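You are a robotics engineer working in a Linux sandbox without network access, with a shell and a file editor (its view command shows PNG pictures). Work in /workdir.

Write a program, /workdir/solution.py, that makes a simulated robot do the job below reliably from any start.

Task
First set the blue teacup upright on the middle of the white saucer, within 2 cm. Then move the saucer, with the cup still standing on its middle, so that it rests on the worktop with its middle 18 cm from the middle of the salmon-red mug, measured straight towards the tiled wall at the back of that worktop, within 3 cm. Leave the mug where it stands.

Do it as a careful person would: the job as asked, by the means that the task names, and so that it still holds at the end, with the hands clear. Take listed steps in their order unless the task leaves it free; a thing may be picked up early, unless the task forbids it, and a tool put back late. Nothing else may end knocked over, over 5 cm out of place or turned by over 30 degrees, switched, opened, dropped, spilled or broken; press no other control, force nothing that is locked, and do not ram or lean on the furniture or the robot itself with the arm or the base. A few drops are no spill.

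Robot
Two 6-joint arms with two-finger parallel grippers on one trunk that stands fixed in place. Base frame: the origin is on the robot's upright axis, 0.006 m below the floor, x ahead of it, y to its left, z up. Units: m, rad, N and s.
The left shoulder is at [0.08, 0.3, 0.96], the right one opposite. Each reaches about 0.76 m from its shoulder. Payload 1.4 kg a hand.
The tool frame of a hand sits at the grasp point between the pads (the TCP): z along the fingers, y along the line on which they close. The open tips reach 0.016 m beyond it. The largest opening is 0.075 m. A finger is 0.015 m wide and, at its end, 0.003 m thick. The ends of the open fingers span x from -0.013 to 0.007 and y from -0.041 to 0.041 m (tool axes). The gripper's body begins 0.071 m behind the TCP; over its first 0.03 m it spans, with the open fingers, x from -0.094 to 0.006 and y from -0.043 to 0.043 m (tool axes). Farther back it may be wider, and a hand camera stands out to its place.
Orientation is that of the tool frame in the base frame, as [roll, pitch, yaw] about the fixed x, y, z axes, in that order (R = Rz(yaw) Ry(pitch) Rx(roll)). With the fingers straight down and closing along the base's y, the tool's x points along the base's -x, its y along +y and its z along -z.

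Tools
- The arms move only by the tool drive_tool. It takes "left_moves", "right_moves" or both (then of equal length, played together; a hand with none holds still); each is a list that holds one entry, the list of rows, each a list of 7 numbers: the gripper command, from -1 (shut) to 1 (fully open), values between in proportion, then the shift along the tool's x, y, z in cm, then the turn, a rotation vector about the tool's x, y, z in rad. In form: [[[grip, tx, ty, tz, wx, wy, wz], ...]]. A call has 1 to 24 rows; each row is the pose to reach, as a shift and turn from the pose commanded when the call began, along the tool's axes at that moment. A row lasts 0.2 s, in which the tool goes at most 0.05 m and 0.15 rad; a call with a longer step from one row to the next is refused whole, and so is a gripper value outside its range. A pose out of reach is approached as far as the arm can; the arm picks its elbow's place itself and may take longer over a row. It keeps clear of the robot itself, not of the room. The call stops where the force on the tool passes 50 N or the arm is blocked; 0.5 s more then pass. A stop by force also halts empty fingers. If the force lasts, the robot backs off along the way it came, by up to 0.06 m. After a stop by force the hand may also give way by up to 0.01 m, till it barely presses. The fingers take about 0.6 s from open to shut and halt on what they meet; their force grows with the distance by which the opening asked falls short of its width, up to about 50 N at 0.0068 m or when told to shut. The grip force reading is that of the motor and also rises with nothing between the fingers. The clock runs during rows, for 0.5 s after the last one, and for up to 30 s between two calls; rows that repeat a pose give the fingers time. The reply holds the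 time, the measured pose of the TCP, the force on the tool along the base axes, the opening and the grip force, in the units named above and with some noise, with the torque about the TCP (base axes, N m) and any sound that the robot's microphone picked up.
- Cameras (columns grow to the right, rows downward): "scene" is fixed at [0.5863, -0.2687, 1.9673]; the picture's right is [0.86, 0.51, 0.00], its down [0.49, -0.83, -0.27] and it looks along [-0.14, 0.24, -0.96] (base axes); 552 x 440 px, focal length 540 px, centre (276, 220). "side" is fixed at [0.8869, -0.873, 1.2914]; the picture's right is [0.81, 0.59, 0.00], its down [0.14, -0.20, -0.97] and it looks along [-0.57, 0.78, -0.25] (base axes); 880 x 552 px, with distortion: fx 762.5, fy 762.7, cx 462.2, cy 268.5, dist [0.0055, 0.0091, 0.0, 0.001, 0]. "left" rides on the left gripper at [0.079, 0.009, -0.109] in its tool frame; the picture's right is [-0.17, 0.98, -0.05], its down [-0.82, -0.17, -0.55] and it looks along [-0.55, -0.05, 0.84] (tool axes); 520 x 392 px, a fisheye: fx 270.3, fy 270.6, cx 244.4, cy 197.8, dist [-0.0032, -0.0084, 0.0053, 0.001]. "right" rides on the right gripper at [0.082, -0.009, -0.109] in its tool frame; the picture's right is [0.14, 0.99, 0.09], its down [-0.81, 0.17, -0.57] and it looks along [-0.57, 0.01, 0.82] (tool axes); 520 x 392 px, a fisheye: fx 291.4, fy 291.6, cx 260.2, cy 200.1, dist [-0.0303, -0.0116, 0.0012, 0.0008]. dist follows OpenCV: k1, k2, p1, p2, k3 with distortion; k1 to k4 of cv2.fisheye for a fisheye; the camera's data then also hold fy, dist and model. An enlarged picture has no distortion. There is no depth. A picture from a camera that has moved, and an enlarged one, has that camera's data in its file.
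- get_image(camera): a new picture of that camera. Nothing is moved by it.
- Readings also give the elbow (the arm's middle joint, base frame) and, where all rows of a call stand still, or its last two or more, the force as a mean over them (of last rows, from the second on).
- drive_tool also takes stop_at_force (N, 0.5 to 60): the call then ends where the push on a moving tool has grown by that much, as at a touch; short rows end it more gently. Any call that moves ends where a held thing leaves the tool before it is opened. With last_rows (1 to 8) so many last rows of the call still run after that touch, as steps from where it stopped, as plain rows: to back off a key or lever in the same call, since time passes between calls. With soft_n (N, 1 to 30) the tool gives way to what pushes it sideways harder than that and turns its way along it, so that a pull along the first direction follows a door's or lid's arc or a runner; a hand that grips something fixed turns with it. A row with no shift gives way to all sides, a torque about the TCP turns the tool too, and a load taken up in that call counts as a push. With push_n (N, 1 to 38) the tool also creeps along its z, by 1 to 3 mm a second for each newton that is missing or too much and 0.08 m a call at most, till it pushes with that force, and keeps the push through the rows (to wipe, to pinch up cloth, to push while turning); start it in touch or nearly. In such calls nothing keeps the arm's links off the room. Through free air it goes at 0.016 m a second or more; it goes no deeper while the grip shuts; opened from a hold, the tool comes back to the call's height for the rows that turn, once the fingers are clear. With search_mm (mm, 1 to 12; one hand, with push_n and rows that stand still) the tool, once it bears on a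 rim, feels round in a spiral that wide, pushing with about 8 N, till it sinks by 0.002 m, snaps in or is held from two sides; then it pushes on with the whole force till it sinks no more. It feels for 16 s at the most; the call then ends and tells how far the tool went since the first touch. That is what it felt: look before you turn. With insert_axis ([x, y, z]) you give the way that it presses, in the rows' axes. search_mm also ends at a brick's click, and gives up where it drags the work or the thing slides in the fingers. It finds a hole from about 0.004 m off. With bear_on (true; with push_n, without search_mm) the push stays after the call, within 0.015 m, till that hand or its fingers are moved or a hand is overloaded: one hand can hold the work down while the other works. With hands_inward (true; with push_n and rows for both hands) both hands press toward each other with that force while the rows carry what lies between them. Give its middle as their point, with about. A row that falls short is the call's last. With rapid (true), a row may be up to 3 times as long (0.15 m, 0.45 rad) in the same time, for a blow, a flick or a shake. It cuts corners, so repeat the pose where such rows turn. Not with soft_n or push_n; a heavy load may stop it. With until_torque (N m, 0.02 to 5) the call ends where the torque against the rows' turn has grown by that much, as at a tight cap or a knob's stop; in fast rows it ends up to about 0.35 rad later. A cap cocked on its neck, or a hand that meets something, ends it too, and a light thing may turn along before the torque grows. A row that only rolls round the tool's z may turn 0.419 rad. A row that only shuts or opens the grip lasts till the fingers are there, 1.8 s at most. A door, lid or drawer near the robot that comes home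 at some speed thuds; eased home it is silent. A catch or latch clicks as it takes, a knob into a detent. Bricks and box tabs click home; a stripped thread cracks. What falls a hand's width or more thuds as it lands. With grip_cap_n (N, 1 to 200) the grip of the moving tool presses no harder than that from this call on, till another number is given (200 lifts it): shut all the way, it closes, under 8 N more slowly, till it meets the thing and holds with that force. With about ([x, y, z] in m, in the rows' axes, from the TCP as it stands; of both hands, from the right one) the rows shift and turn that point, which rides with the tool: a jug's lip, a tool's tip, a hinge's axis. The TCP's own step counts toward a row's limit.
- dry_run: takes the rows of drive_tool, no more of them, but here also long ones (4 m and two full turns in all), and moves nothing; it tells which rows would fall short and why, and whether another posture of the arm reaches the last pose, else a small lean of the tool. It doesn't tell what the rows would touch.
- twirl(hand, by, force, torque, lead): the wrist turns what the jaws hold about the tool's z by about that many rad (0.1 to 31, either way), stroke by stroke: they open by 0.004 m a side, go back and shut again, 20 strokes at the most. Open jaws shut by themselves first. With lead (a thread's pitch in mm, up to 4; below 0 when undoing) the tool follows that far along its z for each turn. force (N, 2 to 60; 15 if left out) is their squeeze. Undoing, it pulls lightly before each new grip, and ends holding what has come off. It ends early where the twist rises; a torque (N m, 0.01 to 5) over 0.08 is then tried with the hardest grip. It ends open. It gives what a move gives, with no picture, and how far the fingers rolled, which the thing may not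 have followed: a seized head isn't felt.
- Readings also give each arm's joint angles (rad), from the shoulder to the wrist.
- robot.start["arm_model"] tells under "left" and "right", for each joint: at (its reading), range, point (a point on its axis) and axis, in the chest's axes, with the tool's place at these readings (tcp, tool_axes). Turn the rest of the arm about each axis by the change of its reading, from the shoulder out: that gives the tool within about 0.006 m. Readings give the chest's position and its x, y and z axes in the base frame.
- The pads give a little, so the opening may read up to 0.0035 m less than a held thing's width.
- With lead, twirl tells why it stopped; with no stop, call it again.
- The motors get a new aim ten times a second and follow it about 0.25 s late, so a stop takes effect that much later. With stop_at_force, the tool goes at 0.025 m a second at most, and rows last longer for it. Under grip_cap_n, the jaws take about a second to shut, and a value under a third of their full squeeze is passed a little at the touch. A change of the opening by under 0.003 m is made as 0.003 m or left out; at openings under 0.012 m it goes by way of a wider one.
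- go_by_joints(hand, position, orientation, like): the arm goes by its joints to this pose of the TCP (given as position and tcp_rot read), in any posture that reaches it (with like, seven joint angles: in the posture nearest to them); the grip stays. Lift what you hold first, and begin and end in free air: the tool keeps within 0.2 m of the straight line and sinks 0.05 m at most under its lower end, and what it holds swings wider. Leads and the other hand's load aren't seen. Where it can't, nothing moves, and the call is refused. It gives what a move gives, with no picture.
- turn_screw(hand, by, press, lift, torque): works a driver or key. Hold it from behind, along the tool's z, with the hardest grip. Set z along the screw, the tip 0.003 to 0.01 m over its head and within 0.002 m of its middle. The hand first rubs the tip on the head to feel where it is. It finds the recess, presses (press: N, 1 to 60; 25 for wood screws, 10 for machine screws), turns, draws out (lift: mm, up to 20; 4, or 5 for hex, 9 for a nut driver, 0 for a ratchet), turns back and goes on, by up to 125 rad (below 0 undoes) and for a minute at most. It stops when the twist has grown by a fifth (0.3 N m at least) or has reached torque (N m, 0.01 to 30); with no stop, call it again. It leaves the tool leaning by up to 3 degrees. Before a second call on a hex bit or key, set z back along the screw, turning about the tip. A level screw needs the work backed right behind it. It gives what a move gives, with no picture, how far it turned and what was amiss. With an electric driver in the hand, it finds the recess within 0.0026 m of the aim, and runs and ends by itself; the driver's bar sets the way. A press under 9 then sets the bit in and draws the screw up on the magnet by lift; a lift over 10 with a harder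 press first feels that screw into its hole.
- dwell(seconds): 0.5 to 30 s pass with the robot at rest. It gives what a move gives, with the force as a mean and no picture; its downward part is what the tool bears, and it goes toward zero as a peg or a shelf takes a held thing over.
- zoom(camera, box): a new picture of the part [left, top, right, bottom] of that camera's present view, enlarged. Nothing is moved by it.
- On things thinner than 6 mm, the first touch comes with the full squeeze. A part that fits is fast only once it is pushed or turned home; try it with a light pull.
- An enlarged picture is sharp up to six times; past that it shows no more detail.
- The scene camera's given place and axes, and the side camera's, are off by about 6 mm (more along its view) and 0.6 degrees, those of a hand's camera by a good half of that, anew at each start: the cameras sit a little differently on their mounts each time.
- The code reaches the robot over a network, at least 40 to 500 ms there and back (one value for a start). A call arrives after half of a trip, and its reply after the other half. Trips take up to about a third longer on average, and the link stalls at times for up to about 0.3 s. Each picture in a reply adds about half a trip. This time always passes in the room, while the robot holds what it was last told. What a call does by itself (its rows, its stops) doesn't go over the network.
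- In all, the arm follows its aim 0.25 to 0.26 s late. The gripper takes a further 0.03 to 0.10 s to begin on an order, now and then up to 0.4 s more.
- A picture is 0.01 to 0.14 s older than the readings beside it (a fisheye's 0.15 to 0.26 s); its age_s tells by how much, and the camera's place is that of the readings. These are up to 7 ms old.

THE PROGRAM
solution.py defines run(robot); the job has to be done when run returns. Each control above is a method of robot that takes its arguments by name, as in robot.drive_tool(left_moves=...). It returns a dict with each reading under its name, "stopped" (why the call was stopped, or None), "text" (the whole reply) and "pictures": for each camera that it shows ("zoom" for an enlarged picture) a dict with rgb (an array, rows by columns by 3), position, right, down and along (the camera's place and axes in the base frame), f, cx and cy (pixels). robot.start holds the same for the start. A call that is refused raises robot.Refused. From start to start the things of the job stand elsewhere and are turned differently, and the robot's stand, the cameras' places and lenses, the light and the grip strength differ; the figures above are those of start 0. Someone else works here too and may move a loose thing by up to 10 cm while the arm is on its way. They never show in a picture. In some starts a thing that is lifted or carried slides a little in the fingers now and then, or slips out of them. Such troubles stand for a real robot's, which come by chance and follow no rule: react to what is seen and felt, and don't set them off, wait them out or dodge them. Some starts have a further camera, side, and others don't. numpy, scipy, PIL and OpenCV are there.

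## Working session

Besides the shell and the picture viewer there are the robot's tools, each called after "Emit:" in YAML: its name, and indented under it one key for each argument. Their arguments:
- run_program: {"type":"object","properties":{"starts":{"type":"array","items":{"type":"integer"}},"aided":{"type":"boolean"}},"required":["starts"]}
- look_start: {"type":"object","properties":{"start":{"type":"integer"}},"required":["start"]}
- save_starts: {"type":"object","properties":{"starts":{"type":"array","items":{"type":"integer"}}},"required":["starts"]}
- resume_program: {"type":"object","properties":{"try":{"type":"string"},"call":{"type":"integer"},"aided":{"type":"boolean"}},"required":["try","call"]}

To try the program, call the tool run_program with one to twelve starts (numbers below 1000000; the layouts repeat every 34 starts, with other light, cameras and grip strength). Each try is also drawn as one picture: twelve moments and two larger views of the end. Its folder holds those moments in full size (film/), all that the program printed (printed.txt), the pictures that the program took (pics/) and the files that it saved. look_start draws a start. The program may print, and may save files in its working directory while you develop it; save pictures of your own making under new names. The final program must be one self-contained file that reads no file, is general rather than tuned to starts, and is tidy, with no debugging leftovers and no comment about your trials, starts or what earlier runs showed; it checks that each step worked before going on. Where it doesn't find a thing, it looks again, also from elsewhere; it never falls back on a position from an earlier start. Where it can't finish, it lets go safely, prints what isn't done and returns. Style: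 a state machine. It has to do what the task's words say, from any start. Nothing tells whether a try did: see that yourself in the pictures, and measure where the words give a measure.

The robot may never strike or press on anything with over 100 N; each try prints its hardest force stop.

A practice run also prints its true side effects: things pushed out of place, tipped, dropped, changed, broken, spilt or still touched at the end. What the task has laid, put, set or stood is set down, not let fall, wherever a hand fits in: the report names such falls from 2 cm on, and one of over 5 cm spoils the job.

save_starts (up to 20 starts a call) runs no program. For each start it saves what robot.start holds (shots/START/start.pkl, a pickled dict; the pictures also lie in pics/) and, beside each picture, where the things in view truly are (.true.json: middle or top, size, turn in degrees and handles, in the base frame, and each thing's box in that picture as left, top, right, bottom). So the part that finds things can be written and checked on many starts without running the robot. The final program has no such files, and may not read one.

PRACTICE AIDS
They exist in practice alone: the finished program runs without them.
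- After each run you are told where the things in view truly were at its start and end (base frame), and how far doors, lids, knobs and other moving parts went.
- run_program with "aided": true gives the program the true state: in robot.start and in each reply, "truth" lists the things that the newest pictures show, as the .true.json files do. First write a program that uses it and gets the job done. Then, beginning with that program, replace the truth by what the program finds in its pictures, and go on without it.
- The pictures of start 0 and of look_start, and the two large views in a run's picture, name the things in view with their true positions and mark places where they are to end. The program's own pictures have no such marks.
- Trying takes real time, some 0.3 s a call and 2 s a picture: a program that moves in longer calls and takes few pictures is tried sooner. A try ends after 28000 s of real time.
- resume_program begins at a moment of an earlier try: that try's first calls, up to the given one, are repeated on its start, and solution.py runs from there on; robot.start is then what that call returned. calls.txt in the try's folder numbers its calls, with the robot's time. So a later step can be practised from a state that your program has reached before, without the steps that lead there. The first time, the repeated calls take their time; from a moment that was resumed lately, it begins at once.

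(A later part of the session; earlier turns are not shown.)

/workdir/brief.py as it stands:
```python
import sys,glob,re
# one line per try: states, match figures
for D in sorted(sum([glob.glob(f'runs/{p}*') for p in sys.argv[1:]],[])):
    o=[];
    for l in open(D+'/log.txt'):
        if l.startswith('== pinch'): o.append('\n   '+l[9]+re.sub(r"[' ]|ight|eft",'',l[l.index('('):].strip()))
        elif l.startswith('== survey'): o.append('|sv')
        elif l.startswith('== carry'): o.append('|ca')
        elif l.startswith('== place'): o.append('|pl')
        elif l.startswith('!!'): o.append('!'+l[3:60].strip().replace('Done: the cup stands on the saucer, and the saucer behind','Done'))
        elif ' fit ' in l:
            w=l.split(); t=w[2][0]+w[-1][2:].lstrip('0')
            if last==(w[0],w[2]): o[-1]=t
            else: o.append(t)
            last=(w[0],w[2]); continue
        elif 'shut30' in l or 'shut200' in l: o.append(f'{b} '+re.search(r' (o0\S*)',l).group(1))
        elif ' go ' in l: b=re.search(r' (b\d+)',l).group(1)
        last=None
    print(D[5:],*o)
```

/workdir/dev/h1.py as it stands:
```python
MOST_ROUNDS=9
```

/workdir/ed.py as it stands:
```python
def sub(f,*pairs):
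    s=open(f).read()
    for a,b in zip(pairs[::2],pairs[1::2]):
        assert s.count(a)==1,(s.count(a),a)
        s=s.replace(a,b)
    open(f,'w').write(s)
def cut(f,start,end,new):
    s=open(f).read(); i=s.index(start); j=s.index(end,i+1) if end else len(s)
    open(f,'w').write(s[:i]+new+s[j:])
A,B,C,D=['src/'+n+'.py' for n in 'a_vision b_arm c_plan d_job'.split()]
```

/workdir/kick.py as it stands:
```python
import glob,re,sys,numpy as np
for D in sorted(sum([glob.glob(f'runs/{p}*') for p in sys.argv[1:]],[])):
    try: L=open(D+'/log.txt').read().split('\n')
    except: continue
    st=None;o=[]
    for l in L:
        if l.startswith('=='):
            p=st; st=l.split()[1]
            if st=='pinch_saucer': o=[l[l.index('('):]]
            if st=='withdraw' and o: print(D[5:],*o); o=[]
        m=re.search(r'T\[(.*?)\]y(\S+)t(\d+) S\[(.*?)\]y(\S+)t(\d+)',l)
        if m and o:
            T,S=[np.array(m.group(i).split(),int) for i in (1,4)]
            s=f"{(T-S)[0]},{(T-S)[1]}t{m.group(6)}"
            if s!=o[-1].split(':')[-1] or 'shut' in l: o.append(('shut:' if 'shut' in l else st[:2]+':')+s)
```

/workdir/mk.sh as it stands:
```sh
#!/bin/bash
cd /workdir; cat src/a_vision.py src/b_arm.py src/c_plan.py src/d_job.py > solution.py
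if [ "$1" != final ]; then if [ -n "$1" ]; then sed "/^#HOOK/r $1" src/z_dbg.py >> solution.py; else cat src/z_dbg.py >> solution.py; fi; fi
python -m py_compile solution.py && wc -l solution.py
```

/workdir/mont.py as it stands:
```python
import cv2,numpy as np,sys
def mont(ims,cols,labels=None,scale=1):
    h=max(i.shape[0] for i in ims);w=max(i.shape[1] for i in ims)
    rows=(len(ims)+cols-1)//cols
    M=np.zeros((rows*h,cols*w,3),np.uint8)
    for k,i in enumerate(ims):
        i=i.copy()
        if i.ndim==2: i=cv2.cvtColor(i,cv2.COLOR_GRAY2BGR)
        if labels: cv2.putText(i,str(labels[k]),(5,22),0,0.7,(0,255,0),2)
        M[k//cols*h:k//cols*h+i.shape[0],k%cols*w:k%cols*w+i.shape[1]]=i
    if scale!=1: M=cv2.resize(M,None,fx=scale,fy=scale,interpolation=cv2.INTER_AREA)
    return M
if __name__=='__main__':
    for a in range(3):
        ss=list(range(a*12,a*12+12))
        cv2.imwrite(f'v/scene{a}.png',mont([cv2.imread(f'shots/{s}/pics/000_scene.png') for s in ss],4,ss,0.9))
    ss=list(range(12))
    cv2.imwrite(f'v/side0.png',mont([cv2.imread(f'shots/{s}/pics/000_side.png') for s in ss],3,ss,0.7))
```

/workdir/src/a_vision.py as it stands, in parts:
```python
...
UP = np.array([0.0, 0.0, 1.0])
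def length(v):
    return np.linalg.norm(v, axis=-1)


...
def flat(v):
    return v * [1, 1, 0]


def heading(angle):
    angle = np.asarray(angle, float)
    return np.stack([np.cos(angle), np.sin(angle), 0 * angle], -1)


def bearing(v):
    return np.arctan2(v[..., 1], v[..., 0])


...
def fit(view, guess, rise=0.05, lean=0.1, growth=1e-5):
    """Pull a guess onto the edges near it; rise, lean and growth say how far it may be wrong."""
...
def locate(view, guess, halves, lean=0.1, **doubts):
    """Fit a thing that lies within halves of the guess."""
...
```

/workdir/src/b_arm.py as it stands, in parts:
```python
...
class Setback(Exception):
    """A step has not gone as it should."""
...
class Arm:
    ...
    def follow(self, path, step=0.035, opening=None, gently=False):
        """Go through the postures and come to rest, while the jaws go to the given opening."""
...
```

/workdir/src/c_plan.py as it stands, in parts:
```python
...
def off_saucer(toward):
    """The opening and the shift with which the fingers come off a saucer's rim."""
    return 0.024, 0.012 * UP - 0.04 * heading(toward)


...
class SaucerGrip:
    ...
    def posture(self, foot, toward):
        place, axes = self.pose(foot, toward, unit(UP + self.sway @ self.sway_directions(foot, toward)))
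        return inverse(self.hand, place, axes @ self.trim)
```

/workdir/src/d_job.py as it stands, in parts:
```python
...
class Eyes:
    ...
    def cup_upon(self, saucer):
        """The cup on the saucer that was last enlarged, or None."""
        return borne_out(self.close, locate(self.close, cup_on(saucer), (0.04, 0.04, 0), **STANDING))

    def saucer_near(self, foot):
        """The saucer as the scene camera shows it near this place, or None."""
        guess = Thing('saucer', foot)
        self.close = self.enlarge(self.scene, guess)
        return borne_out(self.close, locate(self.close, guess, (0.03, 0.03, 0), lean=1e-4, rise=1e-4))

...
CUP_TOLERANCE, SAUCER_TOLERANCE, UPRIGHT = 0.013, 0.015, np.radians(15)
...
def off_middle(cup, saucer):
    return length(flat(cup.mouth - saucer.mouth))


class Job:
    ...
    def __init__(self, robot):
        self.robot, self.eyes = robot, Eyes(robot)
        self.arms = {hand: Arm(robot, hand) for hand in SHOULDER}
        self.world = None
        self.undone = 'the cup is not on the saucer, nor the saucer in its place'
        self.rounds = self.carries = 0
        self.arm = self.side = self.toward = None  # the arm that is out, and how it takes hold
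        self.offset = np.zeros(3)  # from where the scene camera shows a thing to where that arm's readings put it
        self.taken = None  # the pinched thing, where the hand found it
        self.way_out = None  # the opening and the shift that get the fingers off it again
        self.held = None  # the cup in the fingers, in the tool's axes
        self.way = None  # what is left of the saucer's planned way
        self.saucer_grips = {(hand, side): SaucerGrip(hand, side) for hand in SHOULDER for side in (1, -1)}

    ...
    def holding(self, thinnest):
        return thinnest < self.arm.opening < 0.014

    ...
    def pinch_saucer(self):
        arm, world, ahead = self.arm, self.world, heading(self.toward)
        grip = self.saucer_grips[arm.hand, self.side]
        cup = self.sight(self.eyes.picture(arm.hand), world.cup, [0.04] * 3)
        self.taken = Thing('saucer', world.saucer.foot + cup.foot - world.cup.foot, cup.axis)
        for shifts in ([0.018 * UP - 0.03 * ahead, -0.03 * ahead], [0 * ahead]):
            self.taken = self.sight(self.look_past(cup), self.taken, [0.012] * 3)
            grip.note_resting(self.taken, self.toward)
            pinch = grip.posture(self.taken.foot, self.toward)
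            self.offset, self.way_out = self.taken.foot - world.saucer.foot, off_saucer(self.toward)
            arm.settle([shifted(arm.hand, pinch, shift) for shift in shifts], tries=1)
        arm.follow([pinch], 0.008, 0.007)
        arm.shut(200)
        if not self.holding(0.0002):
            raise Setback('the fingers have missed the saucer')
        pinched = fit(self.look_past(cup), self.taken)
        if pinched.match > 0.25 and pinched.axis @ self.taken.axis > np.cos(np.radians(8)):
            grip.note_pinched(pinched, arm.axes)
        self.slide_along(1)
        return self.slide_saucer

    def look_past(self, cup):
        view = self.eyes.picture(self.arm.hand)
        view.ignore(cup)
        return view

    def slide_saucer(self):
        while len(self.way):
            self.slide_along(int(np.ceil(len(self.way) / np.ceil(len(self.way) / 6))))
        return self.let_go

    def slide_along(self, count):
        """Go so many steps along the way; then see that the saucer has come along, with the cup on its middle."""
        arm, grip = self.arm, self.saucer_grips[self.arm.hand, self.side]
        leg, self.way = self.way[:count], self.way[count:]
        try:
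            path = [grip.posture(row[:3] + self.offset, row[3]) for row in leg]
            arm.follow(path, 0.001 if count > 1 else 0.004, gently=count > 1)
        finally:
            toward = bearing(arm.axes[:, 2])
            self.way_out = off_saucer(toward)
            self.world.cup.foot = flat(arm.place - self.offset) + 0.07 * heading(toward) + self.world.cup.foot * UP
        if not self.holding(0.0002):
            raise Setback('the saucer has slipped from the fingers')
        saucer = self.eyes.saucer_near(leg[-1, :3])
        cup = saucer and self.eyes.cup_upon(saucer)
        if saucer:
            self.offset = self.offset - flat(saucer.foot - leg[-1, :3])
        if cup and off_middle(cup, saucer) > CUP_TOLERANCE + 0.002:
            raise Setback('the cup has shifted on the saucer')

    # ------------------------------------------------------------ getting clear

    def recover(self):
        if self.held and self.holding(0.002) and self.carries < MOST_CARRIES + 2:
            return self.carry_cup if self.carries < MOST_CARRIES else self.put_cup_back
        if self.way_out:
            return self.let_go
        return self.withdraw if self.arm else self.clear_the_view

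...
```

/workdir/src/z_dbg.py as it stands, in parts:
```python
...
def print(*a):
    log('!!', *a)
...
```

```bash
cd /workdir && python - <<'E'
from ed import *
sub(D,"pinched = fit(self.look_past(cup), self.taken)","pinched = locate(self.look_past(cup), self.taken, [0.006] * 3)",
"        self.slide_along(1)\n","        self.slide_along(self.way[:1])\n",
"        self.way = None  # what is left of the saucer's planned way","        self.way = None  # the saucer's planned way")
cut(D,"    def slide_saucer(self):","    # ------------------------------------------------------------ getting clear",'''    def slide_saucer(self):
        for leg in np.array_split(self.way, np.ceil(len(self.way) / 6)):
            miss = self.slide_along(leg)
        if miss > 0.005:
            self.slide_along(self.way[-1:])
        return self.let_go

    def slide_along(self, leg):
        """Go along a leg of the way; see that the cup has stayed on the middle, and by how much the saucer is off."""
        arm, grip, far = self.arm, self.saucer_grips[self.arm.hand, self.side], len(leg) > 1
        try:
            path = [grip.posture(row[:3] + self.offset, row[3]) for row in leg]
            arm.follow(path, 0.001 if far else 0.003, gently=far)
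        finally:
            toward = bearing(arm.axes[:, 2])
            self.way_out = off_saucer(toward)
            self.world.cup.foot = flat(arm.place - self.offset) + 0.07 * heading(toward) + self.world.cup.foot * UP
        if not self.holding(0.0002):
            raise Setback('the saucer has slipped from the fingers')
        saucer = self.eyes.saucer_near(leg[-1, :3])
        if not saucer:
            return 0.0
        cup, miss = self.eyes.cup_upon(saucer), flat(saucer.foot - leg[-1, :3])
        if cup and off_middle(cup, saucer) > CUP_TOLERANCE + 0.002:
            raise Setback('the cup has shifted on the saucer')
        self.offset = self.offset - miss
        return length(miss)

''')
E
./mk.sh dev/h1.py; python t8.py 21; python - <<'E'
import cv2,glob
from mont import mont
a=cv2.imread('/workdir/v/a.png')[:, :300]
fs=sorted(glob.glob('/workdir/shots/21/pics/*.png'));print(fs)
ims=[cv2.resize(cv2.imread(f),(660,500)) for f in fs if 'scene' in f or 'side' in f or 'left' in f]+[cv2.resize(a,(660,500))]
cv2.imwrite('/workdir/v/a.png',mont(ims,2,list(range(len(ims)))))
E
```

```text
1159 solution.py
[ 0.231 -0.3    1.039] [(array([-0.631,  0.024,  1.345,  1.529,  0.008, -0.625]), [-0.632, 0.024, 0.0, 1.585, 1.529, 1.578, -0.627]), (array([-0.006,  0.085,  1.287,  1.531, -0.006,  0.004]), [0.005, 0.086, 0.0, 1.527, 1.531, 1.576, -0.005])]
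21 mh96 cup r1 to35 b34 cr0.4 t0 cr0.0 | l-1 -40>-40 cr0.2 e1.84 sg0.021 | r-1 0>70 cr5.4 e0.39 sg0.005 0.9s
['/workdir/shots/21/pics/000_left.png', '/workdir/shots/21/pics/000_right.png', '/workdir/shots/21/pics/000_scene.png', '/workdir/shots/21/pics/000_side.png']
```

View /workdir/v/a.png

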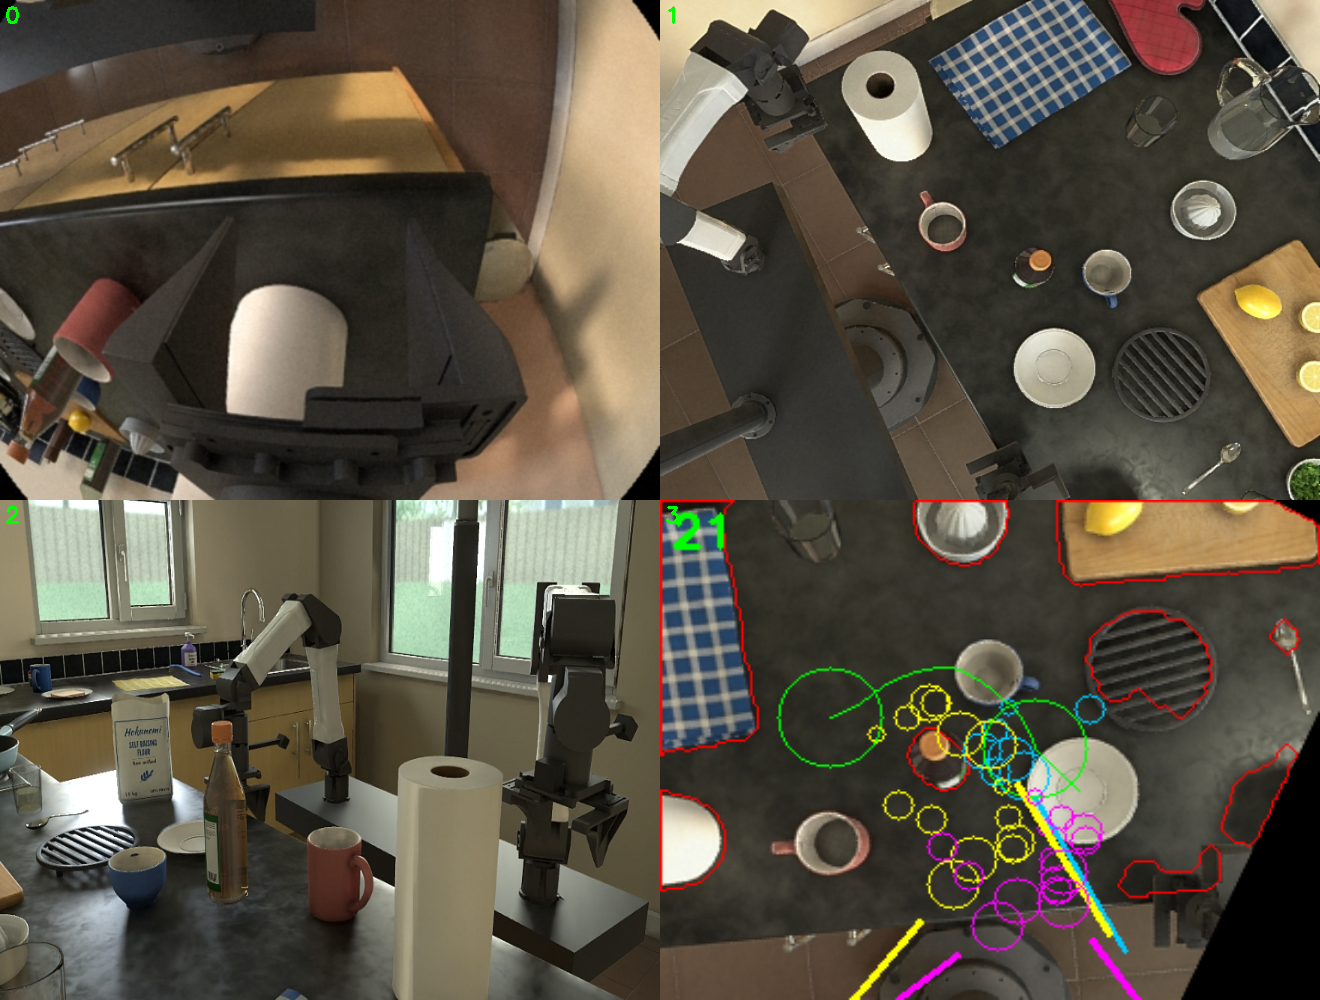

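Emit:
run_program:
  starts: [0,10,11,12,13,14,15,16,17,18,19,20]
  aided: true

```text
start 0: the program ran to its end; ended at 108 s after 70 calls; force stops 0; side effects: none; picture: runs/025_start0/film.png
truly, at the start (base frame, m): teacup middle [0.66, -0.175, 0.946], turned -86.0 degrees; saucer middle [0.477, -0.122, 0.925], turned -28.0 degrees; deep worktop top [0.881, -0.154, 0.916], turned -97.0 degrees; lid middle [0.403, -0.345, 1.01], turned -160.0 degrees; spice jar middle [0.403, -0.345, 0.965], turned -160.0 degrees; squash bottle middle [0.545, 0.195, 1.029], turned -151.0 degrees; squash bottle cap middle [0.545, 0.195, 1.139], turned -151.0 degrees; mug middle [0.473, 0.029, 0.961], turned 83.0 degrees; teaspoon middle [0.571, -0.545, 0.923], turned 34.0 degrees; top drawer unit drawer middle [0.526, -0.446, 0.784], slid to 0.0 (shut 0.0, open 0.475); trivet middle [0.61, -0.384, 0.924], turned -37.0 degrees
truly, at the end (base frame, m): teacup middle [0.655, -0.009, 0.953], turned -40.0 degrees; saucer middle [0.647, -0.002, 0.925], turned 2.0 degrees; deep worktop top [0.881, -0.154, 0.916], turned -97.0 degrees; lid middle [0.403, -0.345, 1.01], turned -160.0 degrees; spice jar middle [0.403, -0.345, 0.965], turned -160.0 degrees; squash bottle middle [0.545, 0.195, 1.029], turned -151.0 degrees; squash bottle cap middle [0.545, 0.195, 1.139], turned -151.0 degrees; mug middle [0.473, 0.029, 0.961], turned 83.0 degrees; trivet middle [0.61, -0.384, 0.924], turned -37.0 degrees; top drawer unit drawer middle [0.526, -0.446, 0.784], slid to 0.0 (shut 0.0, open 0.475); teaspoon middle [0.571, -0.545, 0.923], turned 34.0 degrees
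truly, parts that move: top drawer unit drawer slides from 0 (shut) to 475 (open) mm: 0 at the start, 0 to 0 on the way, 0 at the end; second drawer unit drawer slides from 0 (shut) to 475 (open) mm: 0 at the start, 0 to 0 on the way, 0 at the end

start 10: the program ran to its end; ended at 98 s after 60 calls; force stops 0; side effects: none; picture: runs/025_start10/film.png
truly, at the start (base frame, m): teacup middle [0.767, -0.023, 0.948], turned -75.0 degrees; saucer middle [0.478, -0.047, 0.927], turned 128.0 degrees; deep worktop top [0.858, 0.012, 0.917], turned -86.0 degrees; mug middle [0.404, 0.2, 0.963], turned 94.0 degrees; coffee jar lid middle [0.491, 0.422, 1.025], turned -77.0 degrees; coffee jar middle [0.491, 0.422, 0.976], turned -77.0 degrees; top drawer unit drawer middle [0.561, -0.34, 0.786], slid to 0.0 (shut 0.0, open 0.475); teaspoon middle [0.626, -0.412, 0.924], turned 38.0 degrees
truly, at the end (base frame, m): teacup middle [0.594, 0.194, 0.954], turned -19.0 degrees; saucer middle [0.584, 0.197, 0.927], turned 148.0 degrees; deep worktop top [0.858, 0.012, 0.917], turned -86.0 degrees; mug middle [0.404, 0.2, 0.963], turned 94.0 degrees; coffee jar lid middle [0.491, 0.422, 1.025], turned -77.0 degrees; coffee jar middle [0.491, 0.422, 0.976], turned -77.0 degrees; top drawer unit drawer middle [0.561, -0.34, 0.786], slid to 0.0 (shut 0.0, open 0.475); teaspoon middle [0.626, -0.412, 0.924], turned 38.0 degrees
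truly, parts that move: top drawer unit drawer slides from 0 (shut) to 475 (open) mm: 0 at the start, 0 to 0 on the way, 0 at the end; second drawer unit drawer slides from 0 (shut) to 475 (open) mm: 0 at the start, 0 to 0 on the way, 0 at the end; right crockery cupboard door turns from 0 (shut) to 108 (open) degrees: 0 at the start, 0 to 0 on the way, 0 at the end

start 11: the program ran to its end; ended at 99 s after 56 calls; force stops 0; side effects: none; picture: runs/025_start11/film.png
truly, at the start (base frame, m): teacup middle [0.702, -0.156, 0.942], turned -82.0 degrees; saucer middle [0.515, -0.077, 0.921], turned 27.0 degrees; deep worktop top [0.854, -0.155, 0.911], turned -94.0 degrees; mug middle [0.495, 0.116, 0.96], turned 86.0 degrees; top drawer unit drawer middle [0.512, -0.463, 0.78], slid to 0.0 (shut 0.0, open 0.475); teaspoon middle [0.574, -0.538, 0.918], turned -24.0 degrees; trivet middle [0.627, -0.397, 0.92], turned -130.0 degrees; juice glass middle [0.607, -0.643, 0.952], turned -46.0 degrees
truly, at the end (base frame, m): teacup middle [0.687, 0.088, 0.948], turned -9.0 degrees; saucer middle [0.671, 0.088, 0.921], turned 48.0 degrees; deep worktop top [0.854, -0.155, 0.911], turned -94.0 degrees; mug middle [0.495, 0.116, 0.96], turned 86.0 degrees; top drawer unit drawer middle [0.512, -0.463, 0.78], slid to 0.0 (shut 0.0, open 0.475); trivet middle [0.627, -0.397, 0.92], turned -130.0 degrees
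truly, parts that move: top drawer unit drawer slides from 0 (shut) to 475 (open) mm: 0 at the start, 0 to 0 on the way, 0 at the end; right crockery cupboard door turns from 0 (shut) to 108 (open) degrees: 0 at the start, 0 to 0 on the way, 0 at the end

start 12: the program ran to its end; ended at 110 s after 65 calls; force stops 0; side effects: none; picture: runs/025_start12/film.png
truly, at the start (base frame, m): teacup middle [0.674, -0.165, 0.931], turned -99.0 degrees; saucer middle [0.507, -0.144, 0.91], turned 19.0 degrees; deep worktop top [0.867, -0.118, 0.9], turned -93.0 degrees; lid middle [0.527, 0.294, 0.995], turned -41.0 degrees; tumbler middle [0.433, -0.379, 0.946], turned -77.0 degrees; spice jar middle [0.527, 0.294, 0.95], turned -41.0 degrees; mug middle [0.444, 0.101, 0.948], turned 87.0 degrees; top drawer unit drawer middle [0.534, -0.435, 0.769], slid to 0.0 (shut 0.0, open 0.475); teaspoon middle [0.634, -0.493, 0.907], turned -18.0 degrees; juice glass middle [0.613, -0.674, 0.941], turned -145.0 degrees
truly, at the end (base frame, m): teacup middle [0.632, 0.072, 0.937], turned -51.0 degrees; saucer middle [0.625, 0.079, 0.91], turned 50.0 degrees; deep worktop top [0.867, -0.118, 0.9], turned -93.0 degrees; tumbler middle [0.433, -0.379, 0.946], turned -77.0 degrees; lid middle [0.527, 0.294, 0.995], turned -41.0 degrees; spice jar middle [0.527, 0.294, 0.95], turned -41.0 degrees; mug middle [0.444, 0.101, 0.948], turned 87.0 degrees; top drawer unit drawer middle [0.534, -0.435, 0.769], slid to 0.0 (shut 0.0, open 0.475); trivet middle [0.655, -0.353, 0.909], turned -101.0 degrees
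truly, parts that move: top drawer unit drawer slides from 0 (shut) to 475 (open) mm: 0 at the start, 0 to 0 on the way, 0 at the end; second drawer unit drawer slides from 0 (shut) to 475 (open) mm: 0 at the start, 0 to 0 on the way, 0 at the end

start 13: the program ran to its end; ended at 111 s after 70 calls; force stops 0; side effects: none; picture: runs/025_start13/film.png
truly, at the start (base frame, m): teacup middle [0.622, -0.109, 0.945], turned -88.0 degrees; saucer middle [0.466, -0.176, 0.924], turned -121.0 degrees; deep worktop top [0.836, -0.082, 0.914], turned -90.0 degrees; box grater middle [0.407, -0.413, 1.032], turned 110.0 degrees; olive oil bottle middle [0.507, 0.235, 1.058], turned 41.0 degrees; lid middle [0.507, 0.235, 1.195], turned 41.0 degrees; mug middle [0.433, 0.037, 0.959], turned 90.0 degrees; teaspoon middle [0.562, -0.508, 0.921], turned 52.0 degrees; juice glass middle [0.583, -0.587, 0.955], turned -122.0 degrees; top drawer unit drawer middle [0.515, -0.412, 0.783], slid to 0.0 (shut 0.0, open 0.475); trivet middle [0.616, -0.293, 0.923], turned -76.0 degrees
truly, at the end (base frame, m): teacup middle [0.62, 0.014, 0.951], turned -41.0 degrees; saucer middle [0.611, 0.021, 0.924], turned -81.0 degrees; deep worktop top [0.836, -0.082, 0.914], turned -90.0 degrees; box grater middle [0.407, -0.413, 1.032], turned 110.0 degrees; olive oil bottle middle [0.507, 0.235, 1.058], turned 41.0 degrees; lid middle [0.507, 0.235, 1.195], turned 41.0 degrees; mug middle [0.433, 0.037, 0.959], turned 90.0 degrees; top drawer unit drawer middle [0.515, -0.412, 0.783], slid to 0.0 (shut 0.0, open 0.475); trivet middle [0.616, -0.293, 0.923], turned -76.0 degrees; teaspoon middle [0.562, -0.508, 0.921], turned 52.0 degrees
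truly, parts that move: top drawer unit drawer slides from 0 (shut) to 475 (open) mm: 0 at the start, 0 to 0 on the way, 0 at the end; second drawer unit drawer slides from 0 (shut) to 475 (open) mm: 0 at the start, 0 to 0 on the way, 0 at the end

start 14: the program ran to its end; ended at 123 s after 100 calls; force stops 0; side effects: none; picture: runs/025_start14/film.png
truly, at the start (base frame, m): teacup middle [0.741, -0.053, 0.948], turned -100.0 degrees; saucer middle [0.494, -0.103, 0.927], turned 53.0 degrees; deep worktop top [0.895, -0.044, 0.917], turned -85.0 degrees; top drawer unit drawer middle [0.604, -0.4, 0.786], slid to 0.0 (shut 0.0, open 0.475); mug middle [0.441, 0.18, 0.965], turned 95.0 degrees; trivet middle [0.69, -0.36, 0.926], turned -32.0 degrees; second drawer unit drawer middle [0.604, -0.4, 0.642], slid to 0.0 (shut 0.0, open 0.475)
truly, at the end (base frame, m): teacup middle [0.793, -0.133, 0.948], turned -131.0 degrees; saucer middle [0.494, -0.103, 0.927], turned 53.0 degrees; deep worktop top [0.895, -0.044, 0.917], turned -85.0 degrees; mug middle [0.441, 0.18, 0.965], turned 95.0 degrees
truly, parts that move: top drawer unit drawer slides from 0 (shut) to 475 (open) mm: 0 at the start, 0 to 0 on the way, 0 at the end; second drawer unit drawer slides from 0 (shut) to 475 (open) mm: 0 at the start, 0 to 0 on the way, 0 at the end

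start 15: the program ran to its end; ended at 109 s after 69 calls; force stops 0; side effects: none; picture: runs/025_start15/film.png
truly, at the start (base frame, m): teacup middle [0.664, -0.077, 0.938], turned -101.0 degrees; saucer middle [0.501, -0.269, 0.917], turned -158.0 degrees; deep worktop top [0.89, -0.12, 0.907], turned -94.0 degrees; kitchen roll middle [0.454, -0.528, 1.026], turned 179.0 degrees; box grater middle [0.555, 0.27, 1.025], turned 139.0 degrees; mug middle [0.459, 0.055, 0.951], turned 86.0 degrees; top drawer unit drawer middle [0.548, -0.427, 0.776], slid to 0.0 (shut 0.0, open 0.475); teaspoon middle [0.61, -0.51, 0.914], turned 46.0 degrees
truly, at the end (base frame, m): teacup middle [0.646, 0.024, 0.944], turned -27.0 degrees; saucer middle [0.636, 0.029, 0.917], turned -117.0 degrees; deep worktop top [0.89, -0.12, 0.907], turned -94.0 degrees; kitchen roll middle [0.454, -0.528, 1.026], turned 179.0 degrees; box grater middle [0.555, 0.27, 1.025], turned 139.0 degrees; mug middle [0.459, 0.055, 0.951], turned 86.0 degrees; top drawer unit drawer middle [0.548, -0.427, 0.776], slid to 0.0 (shut 0.0, open 0.475)
truly, parts that move: top drawer unit drawer slides from 0 (shut) to 475 (open) mm: 0 at the start, 0 to 0 on the way, 0 at the end; second drawer unit drawer slides from 0 (shut) to 475 (open) mm: 0 at the start, 0 to 0 on the way, 0 at the end

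start 16: the program ran to its end; ended at 100 s after 65 calls; force stops 0; side effects: none; picture: runs/025_start16/film.png
truly, at the start (base frame, m): teacup middle [0.646, -0.017, 0.949], turned -94.0 degrees; saucer middle [0.486, -0.068, 0.928], turned -100.0 degrees; deep worktop top [0.876, -0.038, 0.918], turned -85.0 degrees; bag of flour middle [0.473, 0.346, 1.012], turned 41.0 degrees; top drawer unit drawer middle [0.588, -0.396, 0.787], slid to 0.0 (shut 0.0, open 0.475); mug middle [0.415, 0.17, 0.965], turned 95.0 degrees; second drawer unit drawer middle [0.588, -0.396, 0.643], slid to 0.0 (shut 0.0, open 0.475); trivet middle [0.685, -0.339, 0.927], turned -48.0 degrees
truly, at the end (base frame, m): teacup middle [0.601, 0.166, 0.955], turned -39.0 degrees; saucer middle [0.594, 0.173, 0.928], turned -69.0 degrees; deep worktop top [0.876, -0.038, 0.918], turned -85.0 degrees; mug middle [0.415, 0.17, 0.965], turned 95.0 degrees; bag of flour middle [0.473, 0.346, 1.012], turned 41.0 degrees; top drawer unit drawer middle [0.588, -0.396, 0.787], slid to 0.0 (shut 0.0, open 0.475)
truly, parts that move: top drawer unit drawer slides from 0 (shut) to 475 (open) mm: 0 at the start, 0 to 0 on the way, 0 at the end; second drawer unit drawer slides from 0 (shut) to 475 (open) mm: 0 at the start, 0 to 0 on the way, 0 at the end; right crockery cupboard door turns from 0 (shut) to 108 (open) degrees: 0 at the start, 0 to 0 on the way, 0 at the end

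start 17: the program ran to its end; ended at 156 s after 103 calls; force stops 0; side effects: none; picture: runs/025_start17/film.png
truly, at the start (base frame, m): teacup middle [0.705, -0.069, 0.942], turned -90.0 degrees; saucer middle [0.504, -0.153, 0.921], turned -168.0 degrees; deep worktop top [0.852, -0.104, 0.911], turned -90.0 degrees; tumbler middle [0.386, -0.387, 0.957], turned 58.0 degrees; mug middle [0.406, 0.171, 0.957], turned 90.0 degrees; box grater middle [0.492, 0.414, 1.029], turned 178.0 degrees; top drawer unit drawer middle [0.532, -0.434, 0.78], slid to 0.0 (shut 0.0, open 0.475); juice glass middle [0.603, -0.657, 0.952], turned -149.0 degrees; teaspoon middle [0.646, -0.512, 0.918], turned -47.0 degrees; trivet middle [0.641, -0.305, 0.92], turned -58.0 degrees
truly, at the end (base frame, m): teacup middle [0.599, 0.152, 0.948], turned -4.0 degrees; saucer middle [0.584, 0.153, 0.921], turned -139.0 degrees; deep worktop top [0.852, -0.104, 0.911], turned -90.0 degrees; tumbler middle [0.419, -0.375, 0.957], turned 51.0 degrees; mug middle [0.406, 0.171, 0.957], turned 90.0 degrees; box grater middle [0.492, 0.414, 1.029], turned 178.0 degrees; top drawer unit drawer middle [0.532, -0.434, 0.78], slid to 0.0 (shut 0.0, open 0.475); trivet middle [0.641, -0.305, 0.92], turned -58.0 degrees
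truly, parts that move: top drawer unit drawer slides from 0 (shut) to 475 (open) mm: 0 at the start, 0 to 0 on the way, 0 at the end; second drawer unit drawer slides from 0 (shut) to 475 (open) mm: 0 at the start, 0 to 0 on the way, 0 at the end

start 18: the program ran to its end; ended at 94 s after 61 calls; force stops 0; side effects: none; picture: runs/025_start18/film.png
truly, at the start (base frame, m): teacup middle [0.675, -0.008, 0.936], turned -96.0 degrees; saucer middle [0.477, -0.091, 0.915], turned -30.0 degrees; deep worktop top [0.867, -0.065, 0.905], turned -96.0 degrees; box grater middle [0.531, 0.327, 1.023], turned 144.0 degrees; squash bottle middle [0.466, -0.349, 1.019], turned -30.0 degrees; mug middle [0.445, 0.089, 0.955], turned 84.0 degrees; squash bottle cap middle [0.466, -0.349, 1.129], turned -30.0 degrees; juice glass middle [0.564, -0.578, 0.947], turned -151.0 degrees; top drawer unit drawer middle [0.515, -0.361, 0.774], slid to 0.0 (shut 0.0, open 0.475); teaspoon middle [0.647, -0.469, 0.912], turned -51.0 degrees
truly, at the end (base frame, m): teacup middle [0.629, 0.053, 0.943], turned -32.0 degrees; saucer middle [0.621, 0.056, 0.915], turned -8.0 degrees; deep worktop top [0.867, -0.065, 0.905], turned -96.0 degrees; squash bottle middle [0.466, -0.349, 1.019], turned -30.0 degrees; squash bottle cap middle [0.466, -0.349, 1.129], turned -30.0 degrees; box grater middle [0.531, 0.327, 1.023], turned 144.0 degrees; mug middle [0.445, 0.089, 0.955], turned 84.0 degrees; top drawer unit drawer middle [0.515, -0.361, 0.774], slid to 0.0 (shut 0.0, open 0.475); trivet middle [0.633, -0.28, 0.914], turned -95.0 degrees; juice glass middle [0.564, -0.578, 0.947], turned -151.0 degrees
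truly, parts that move: top drawer unit drawer slides from 0 (shut) to 475 (open) mm: 0 at the start, 0 to 0 on the way, 0 at the end; second drawer unit drawer slides from 0 (shut) to 475 (open) mm: 0 at the start, 0 to 0 on the way, 0 at the end

start 19: the program ran to its end; ended at 47 s after 45 calls; force stops 0; side effects: none; picture: runs/025_start19/film.png
truly, at the start (base frame, m): teacup middle [0.755, -0.135, 0.947], turned -91.0 degrees; saucer middle [0.522, -0.036, 0.926], turned -74.0 degrees; deep worktop top [0.914, -0.064, 0.916], turned -87.0 degrees; mug middle [0.469, 0.153, 0.963], turned 93.0 degrees; spice jar middle [0.519, -0.238, 0.966], turned 111.0 degrees; lid middle [0.519, -0.238, 1.011], turned 111.0 degrees; potato masher middle [0.532, 0.321, 1.033], turned 179.0 degrees; top drawer unit drawer middle [0.611, -0.41, 0.785], slid to 0.0 (shut 0.0, open 0.475); left crockery cupboard door middle [0.377, 0.377, 0.517], turned to 0.0 degrees (shut 0.0, open 108.0); second drawer unit drawer middle [0.611, -0.41, 0.642], slid to 0.0 (shut 0.0, open 0.475); trivet middle [0.729, -0.312, 0.925], turned -67.0 degrees; right crockery cupboard door middle [0.392, 0.048, 0.517], turned to 0.0 degrees (shut 0.0, open 108.0); teaspoon middle [0.682, -0.501, 0.923], turned 1.0 degrees
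truly, at the end (base frame, m): teacup middle [0.833, -0.109, 0.947], turned -93.0 degrees; saucer middle [0.522, -0.036, 0.926], turned -74.0 degrees; deep worktop top [0.914, -0.064, 0.916], turned -87.0 degrees; lid middle [0.519, -0.238, 1.011], turned 111.0 degrees; mug middle [0.469, 0.153, 0.963], turned 93.0 degrees; spice jar middle [0.519, -0.238, 0.966], turned 111.0 degrees; potato masher middle [0.532, 0.321, 1.033], turned 179.0 degrees
truly, parts that move: top drawer unit drawer slides from 0 (shut) to 475 (open) mm: 0 at the start, 0 to 0 on the way, 0 at the end; left crockery cupboard door turns from 0 (shut) to 108 (open) degrees: 0 at the start, 0 to 0 on the way, 0 at the end; second drawer unit drawer slides from 0 (shut) to 475 (open) mm: 0 at the start, 0 to 0 on the way, 0 at the end; right crockery cupboard door turns from 0 (shut) to 108 (open) degrees: 0 at the start, 0 to 0 on the way, 0 at the end

start 20: the program ran to its end; ended at 96 s after 57 calls; force stops 0; side effects: none; picture: runs/025_start20/film.png
truly, at the start (base frame, m): teacup middle [0.707, 0.023, 0.948], turned -88.0 degrees; saucer middle [0.497, -0.081, 0.927], turned 61.0 degrees; deep worktop top [0.882, 0.031, 0.917], turned -96.0 degrees; condiment bottle middle [0.497, 0.353, 1.034], turned -87.0 degrees; lid middle [0.497, 0.353, 1.145], turned -87.0 degrees; mug middle [0.497, 0.198, 0.962], turned 84.0 degrees; oven temperature dial middle [0.493, -0.726, 0.82], turned to 0.0 degrees (shut 0.0, open 270.0); juice glass middle [0.647, -0.419, 0.958], turned -109.0 degrees; top drawer unit drawer middle [0.53, -0.264, 0.786], slid to 0.0 (shut 0.0, open 0.475)
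truly, at the end (base frame, m): teacup middle [0.688, 0.154, 0.954], turned -34.0 degrees; saucer middle [0.677, 0.161, 0.927], turned 81.0 degrees; deep worktop top [0.882, 0.031, 0.917], turned -96.0 degrees; condiment bottle middle [0.497, 0.353, 1.034], turned -87.0 degrees; lid middle [0.497, 0.353, 1.145], turned -87.0 degrees; mug middle [0.497, 0.198, 0.962], turned 84.0 degrees; top drawer unit drawer middle [0.53, -0.264, 0.786], slid to 0.0 (shut 0.0, open 0.475); juice glass middle [0.647, -0.419, 0.958], turned -109.0 degrees
truly, parts that move: oven temperature dial turns from 0 (shut) to 270 (open) degrees: 0 at the start, 0 to 0 on the way, 0 at the end; top drawer unit drawer slides from 0 (shut) to 475 (open) mm: 0 at the start, 0 to 0 on the way, 0 at the end; second drawer unit drawer slides from 0 (shut) to 475 (open) mm: 0 at the start, 0 to 0 on the way, 0 at the end
```

```bash
cd /workdir && python brief.py 025; python kick.py 025
```

```text
025_start0 |sv s.00 c.15 c.72 m.75 
   c(r,-1,5) c.88 c.18 !pinch_cup: the cup is not where it was |sv s.00 c.15 c.72 m.74 
   c(r,-1,10) c.85 c.79 b37 o0.0046 |ca c.60 |pl c.65 s.65 c.69 s.61 |sv s.00 c.00 m.72 
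   s(r,-1,20) c.74 s.62 s.58 b66 o0.0014 s.43 s.97 c.00 s.97 c.00 s.94 c.89 s.92 c.90 |sv s.00 c.89 m.74 !Done !END cup [-2  1] t0 saucer [-2  9] t=106.8
025_start10 |sv s.00 c.15 c.86 m.65 
   c(r,-1,10) c.61 c.68 b58 o0.0046 |ca c.59 |pl c.71 s.68 c.66 s.65 |sv s.00 c.00 m.65 
   s(r,-1,40) c.76 s.69 s.64 b70 o0.0017 s.53 s.96 c.00 s.93 c.00 s.94 c.00 s.94 c.99 |sv s.00 c.95 m.67 !Done !END cup [-2  1] t0 saucer [-1  3] t=96.6
025_start11 |sv s.00 c.12 c.78 m.67 
   c(r,-1,10) c.89 c.76 b35 o0.0041 |ca c.52 |pl c.67 s.65 c.73 s.69 |sv s.00 c.94 m.67 
   s(r,-1,30) c.74 s.65 s.62 b70 o0.002 s.46 s.93 c.95 s.93 c.90 s.85 c.94 |sv s.97 c.93 m.67 !Done !END cup [3 2] t0 saucer [-2  4] t=97.2
025_start12 |sv s.00 c.12 c.85 m.73 
   c(r,-1,-5) c.21 !pinch_cup: the cup is not where it was |sv s.00 c.12 c.88 m.74 
   c(r,-1,15) c.83 c.74 b21 o0.0051 |ca c.68 |pl c.68 s.64 c.68 s.61 |sv s.00 c.93 m.73 
   s(r,-1,20) c.71 s.67 s.64 b66 o0.0022 s.50 s.93 c.89 s.93 c.88 s.93 c.95 s.85 c.88 |sv s.00 c.89 m.73 !Done !END cup [-1  3] t0 saucer [2 7] t=108.7
025_start13 |sv s.00 c.15 c.90 m.74 
   c(r,-1,0) c.91 c.11 !pinch_cup: the cup is not where it was |sv s.00 c.17 c.76 m.73 
   c(r,-1,-5) c.85 c.76 b34 o0.0054 |ca c.55 |pl c.69 s.61 c.71 s.62 |sv s.00 c.94 m.74 
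   s(r,-1,10) c.56 s.71 s.61 b67 o0.0008 s.56 s.96 c.94 s.94 c.99 s.94 c.00 s.96 c.00 |sv s.00 c.00 m.73 !Done !END cup [-1  2] t0 saucer [-2  2] t=109.7
025_start14 |sv s.00 c.16 c.91 m.73 
   c(r,1,30) c.56 c.84 b57 o0.005 |ca c.73 |pl c.76 s.19 !place_cup: the saucer is not where it was |ca c.76 |pl c.77 s.22 !place_cup: the saucer is not where it was |ca c.74 |pl c.76 s.22 !place_cup: the saucer is not where it was |ca c.74 |pl c.76 s.22 !place_cup: the saucer is not where it was c.75 |sv s.00 c.11 c.23 c.12 c.09 c.75 m.74 !reach_for_cup: the cup is out of reach |sv s.00 c.12 c.22 c.12 c.09 c.75 m.73 !reach_for_cup: the cup is out of reach |sv s.00 c.13 c.22 c.13 c.09 c.76 m.73 !reach_for_cup: the cup is out of reach |sv s.00 c.11 c.22 c.13 c.11 c.76 m.73 !reach_for_cup: the cup is out of reach |sv s.00 c.12 c.23 c.12 c.11 c.76 m.73 !reach_for_cup: the cup is out of reach |sv s.00 c.11 c.22 c.09 c.10 c.75 m.73 !reach_for_cup: the cup is out of reach |sv s.00 c.15 c.22 c.12 c.09 c.75 m.73 !reach_for_cup: the cup is out of reach |sv s.00 c.13 c.23 c.12 c.09 c.75 m.73 !Not done: the cup does not stand on the middle of the sau !END cup [308 -20] t35 saucer [-128 -280] t=84.8
025_start15 |sv s.00 c.14 c.87 m.73 
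   c(r,-1,15) c.15 !pinch_cup: the cup is not where it was |sv s.00 c.12 c.83 m.72 
   c(r,-1,0) c.89 c.85 b12 o0.0052 |ca c.76 |pl c.71 s.64 c.66 s.62 |sv s.00 c.00 m.73 
   s(r,-1,10) c.62 s.68 s.64 b67 o0.0019 s.54 s.93 c.00 s.94 c.00 s.94 c.00 s.94 c.00 s.92 c.93 |sv s.99 c.95 m.73 !Done !END cup [-2  1] t0 saucer [-1  4] t=107.6
025_start16 |sv s.00 c.15 c.86 m.66 
   c(r,-1,20) c.44 c.78 b49 o0.0046 |ca c.73 |pl c.77 s.71 !place_cup: the saucer has been moved |ca c.78 |pl c.73 s.65 c.73 s.62 |sv s.00 c.00 m.63 
   s(r,-1,30) c.66 s.65 s.58 b67 o0.0015 s.51 s.94 c.00 s.94 c.00 s.94 c.00 s.93 c.95 s.93 c.95 |sv s.00 c.95 m.63 !Done !END cup [-3  1] t0 saucer [-2  6] t=99.3
025_start17 |sv s.00 c.13 c.88 m.74 
   c(r,-1,10) c.57 c.52 b65 o0.0027 |ca c.61 |pl c.79 s.82 !place_cup: the saucer has been moved |ca c.72 |pl !place_cup: the cup is not in the fingers |sv s.00 c.92 m.72 
   c(r,-1,15) c.70 c.78 b10 o0.0048 |ca c.67 |pl c.70 s.64 c.71 s.62 |sv s.97 c.91 m.71 
   s(r,1,30) c.66 s.65 s.61 b74 o0.0 !pinch_saucer: the fingers have missed the saucer |sv s.97 c.92 m.72 
   s(r,1,30) c.68 s.65 s.60 b69 o0.0014 s.44 s.92 c.92 s.94 c.95 s.93 c.95 s.93 c.94 s.85 c.93 |sv s.99 c.00 m.72 !Done !END cup [2 0] t0 saucer [-2  0] t=154.6
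025_start18 |sv s.00 c.13 c.86 m.68 
   c(r,-1,15) c.60 c.62 b57 o0.0042 |ca c.63 |pl c.72 s.61 !place_cup: the saucer has been moved |ca c.69 |pl c.70 s.67 c.67 s.64 |sv s.00 c.00 m.66 
   s(r,-1,30) c.64 s.69 s.62 b67 o0.0016 s.50 s.93 c.00 s.93 c.95 s.93 c.88 s.93 c.88 |sv s.00 c.91 m.66 !Done !END cup [-3  4] t0 saucer [-1  5] t=93.1
025_start19 |sv s.00 c.14 c.93 m.67 
   c(r,1,5) c.69 !pinch_cup: the cup is out of reach |sv s.00 c.12 c.90 m.67 !reach_for_cup: the cup is out of reach |sv s.00 c.11 c.90 m.65 !reach_for_cup: the cup is out of reach |sv s.00 c.14 c.90 m.68 !reach_for_cup: the cup is out of reach |sv s.00 c.14 c.90 m.68 !reach_for_cup: the cup is out of reach |sv s.00 c.11 c.90 m.66 !reach_for_cup: the cup is out of reach |sv s.00 c.12 c.90 m.67 !reach_for_cup: the cup is out of reach |sv s.00 c.14 c.89 m.65 !reach_for_cup: the cup is out of reach |sv s.00 c.14 c.90 m.66 !Not done: the cup does not stand on the middle of the sau !END cup [312 -60] t0 saucer [-128 -179] t=26.8
025_start20 |sv s.00 c.12 c.92 m.84 
   c(r,-1,20) c.84 c.75 b50 o0.0051 |ca c.61 |pl c.76 s.65 c.74 s.60 |sv s.00 c.94 m.85 
   s(r,-1,30) c.61 s.67 s.61 b65 o0.0022 s.51 s.92 c.94 s.92 c.94 s.92 c.92 s.92 c.88 |sv s.00 c.90 m.83 !Done !END cup [0 0] t0 saucer [3 0] t=94.5
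025_start0 ('right', -1, 20) pi:-1,2t0 pi:-2,2t0 shut:-1,1t1 pi:0,2t1 sl:-1,2t0 sl:-2,1t0
025_start10 ('right', -1, 40) pi:-2,1t0 shut:-1,2t0 pi:-1,3t1 sl:-2,2t1 sl:-1,3t1 sl:-2,1t1 le:-2,1t0
025_start11 ('right', -1, 30) pi:2,0t0 shut:3,2t2 pi:4,1t0 sl:4,1t1 sl:3,2t0
025_start12 ('right', -1, 20) pi:0,3t0 shut:1,4t1 pi:0,3t1 sl:0,4t0 sl:1,4t1 sl:-1,3t1 le:-1,3t0
025_start13 ('right', -1, 10) pi:0,2t0 shut:0,2t0 pi:1,2t0 sl:1,1t0 sl:0,3t0 sl:-1,2t0
025_start15 ('right', -1, 10) pi:-1,1t0 shut:-1,2t2 pi:0,2t0 sl:-1,2t0 sl:-2,1t0 sl:-2,2t0 sl:-2,1t0
025_start16 ('right', -1, 30) pi:-1,3t0 shut:-2,2t0 sl:-1,3t0 sl:-2,3t0 sl:-3,1t0
025_start17 ('right', 1, 30) pi:-1,-2t0 shut:-1,-2t0
025_start17 ('right', 1, 30) pi:-1,-2t0 shut:1,-2t1 pi:1,-1t3 sl:2,-1t3 sl:3,-1t3 sl:2,0t3 le:2,0t0
025_start18 ('right', -1, 30) pi:-2,4t0 shut:-2,6t2 pi:-1,5t0 sl:-2,5t0 sl:-3,4t0
025_start20 ('right', -1, 30) pi:-1,0t0 pi:0,1t0 shut:0,1t1 pi:1,1t1 sl:1,1t0 sl:0,0t0
```

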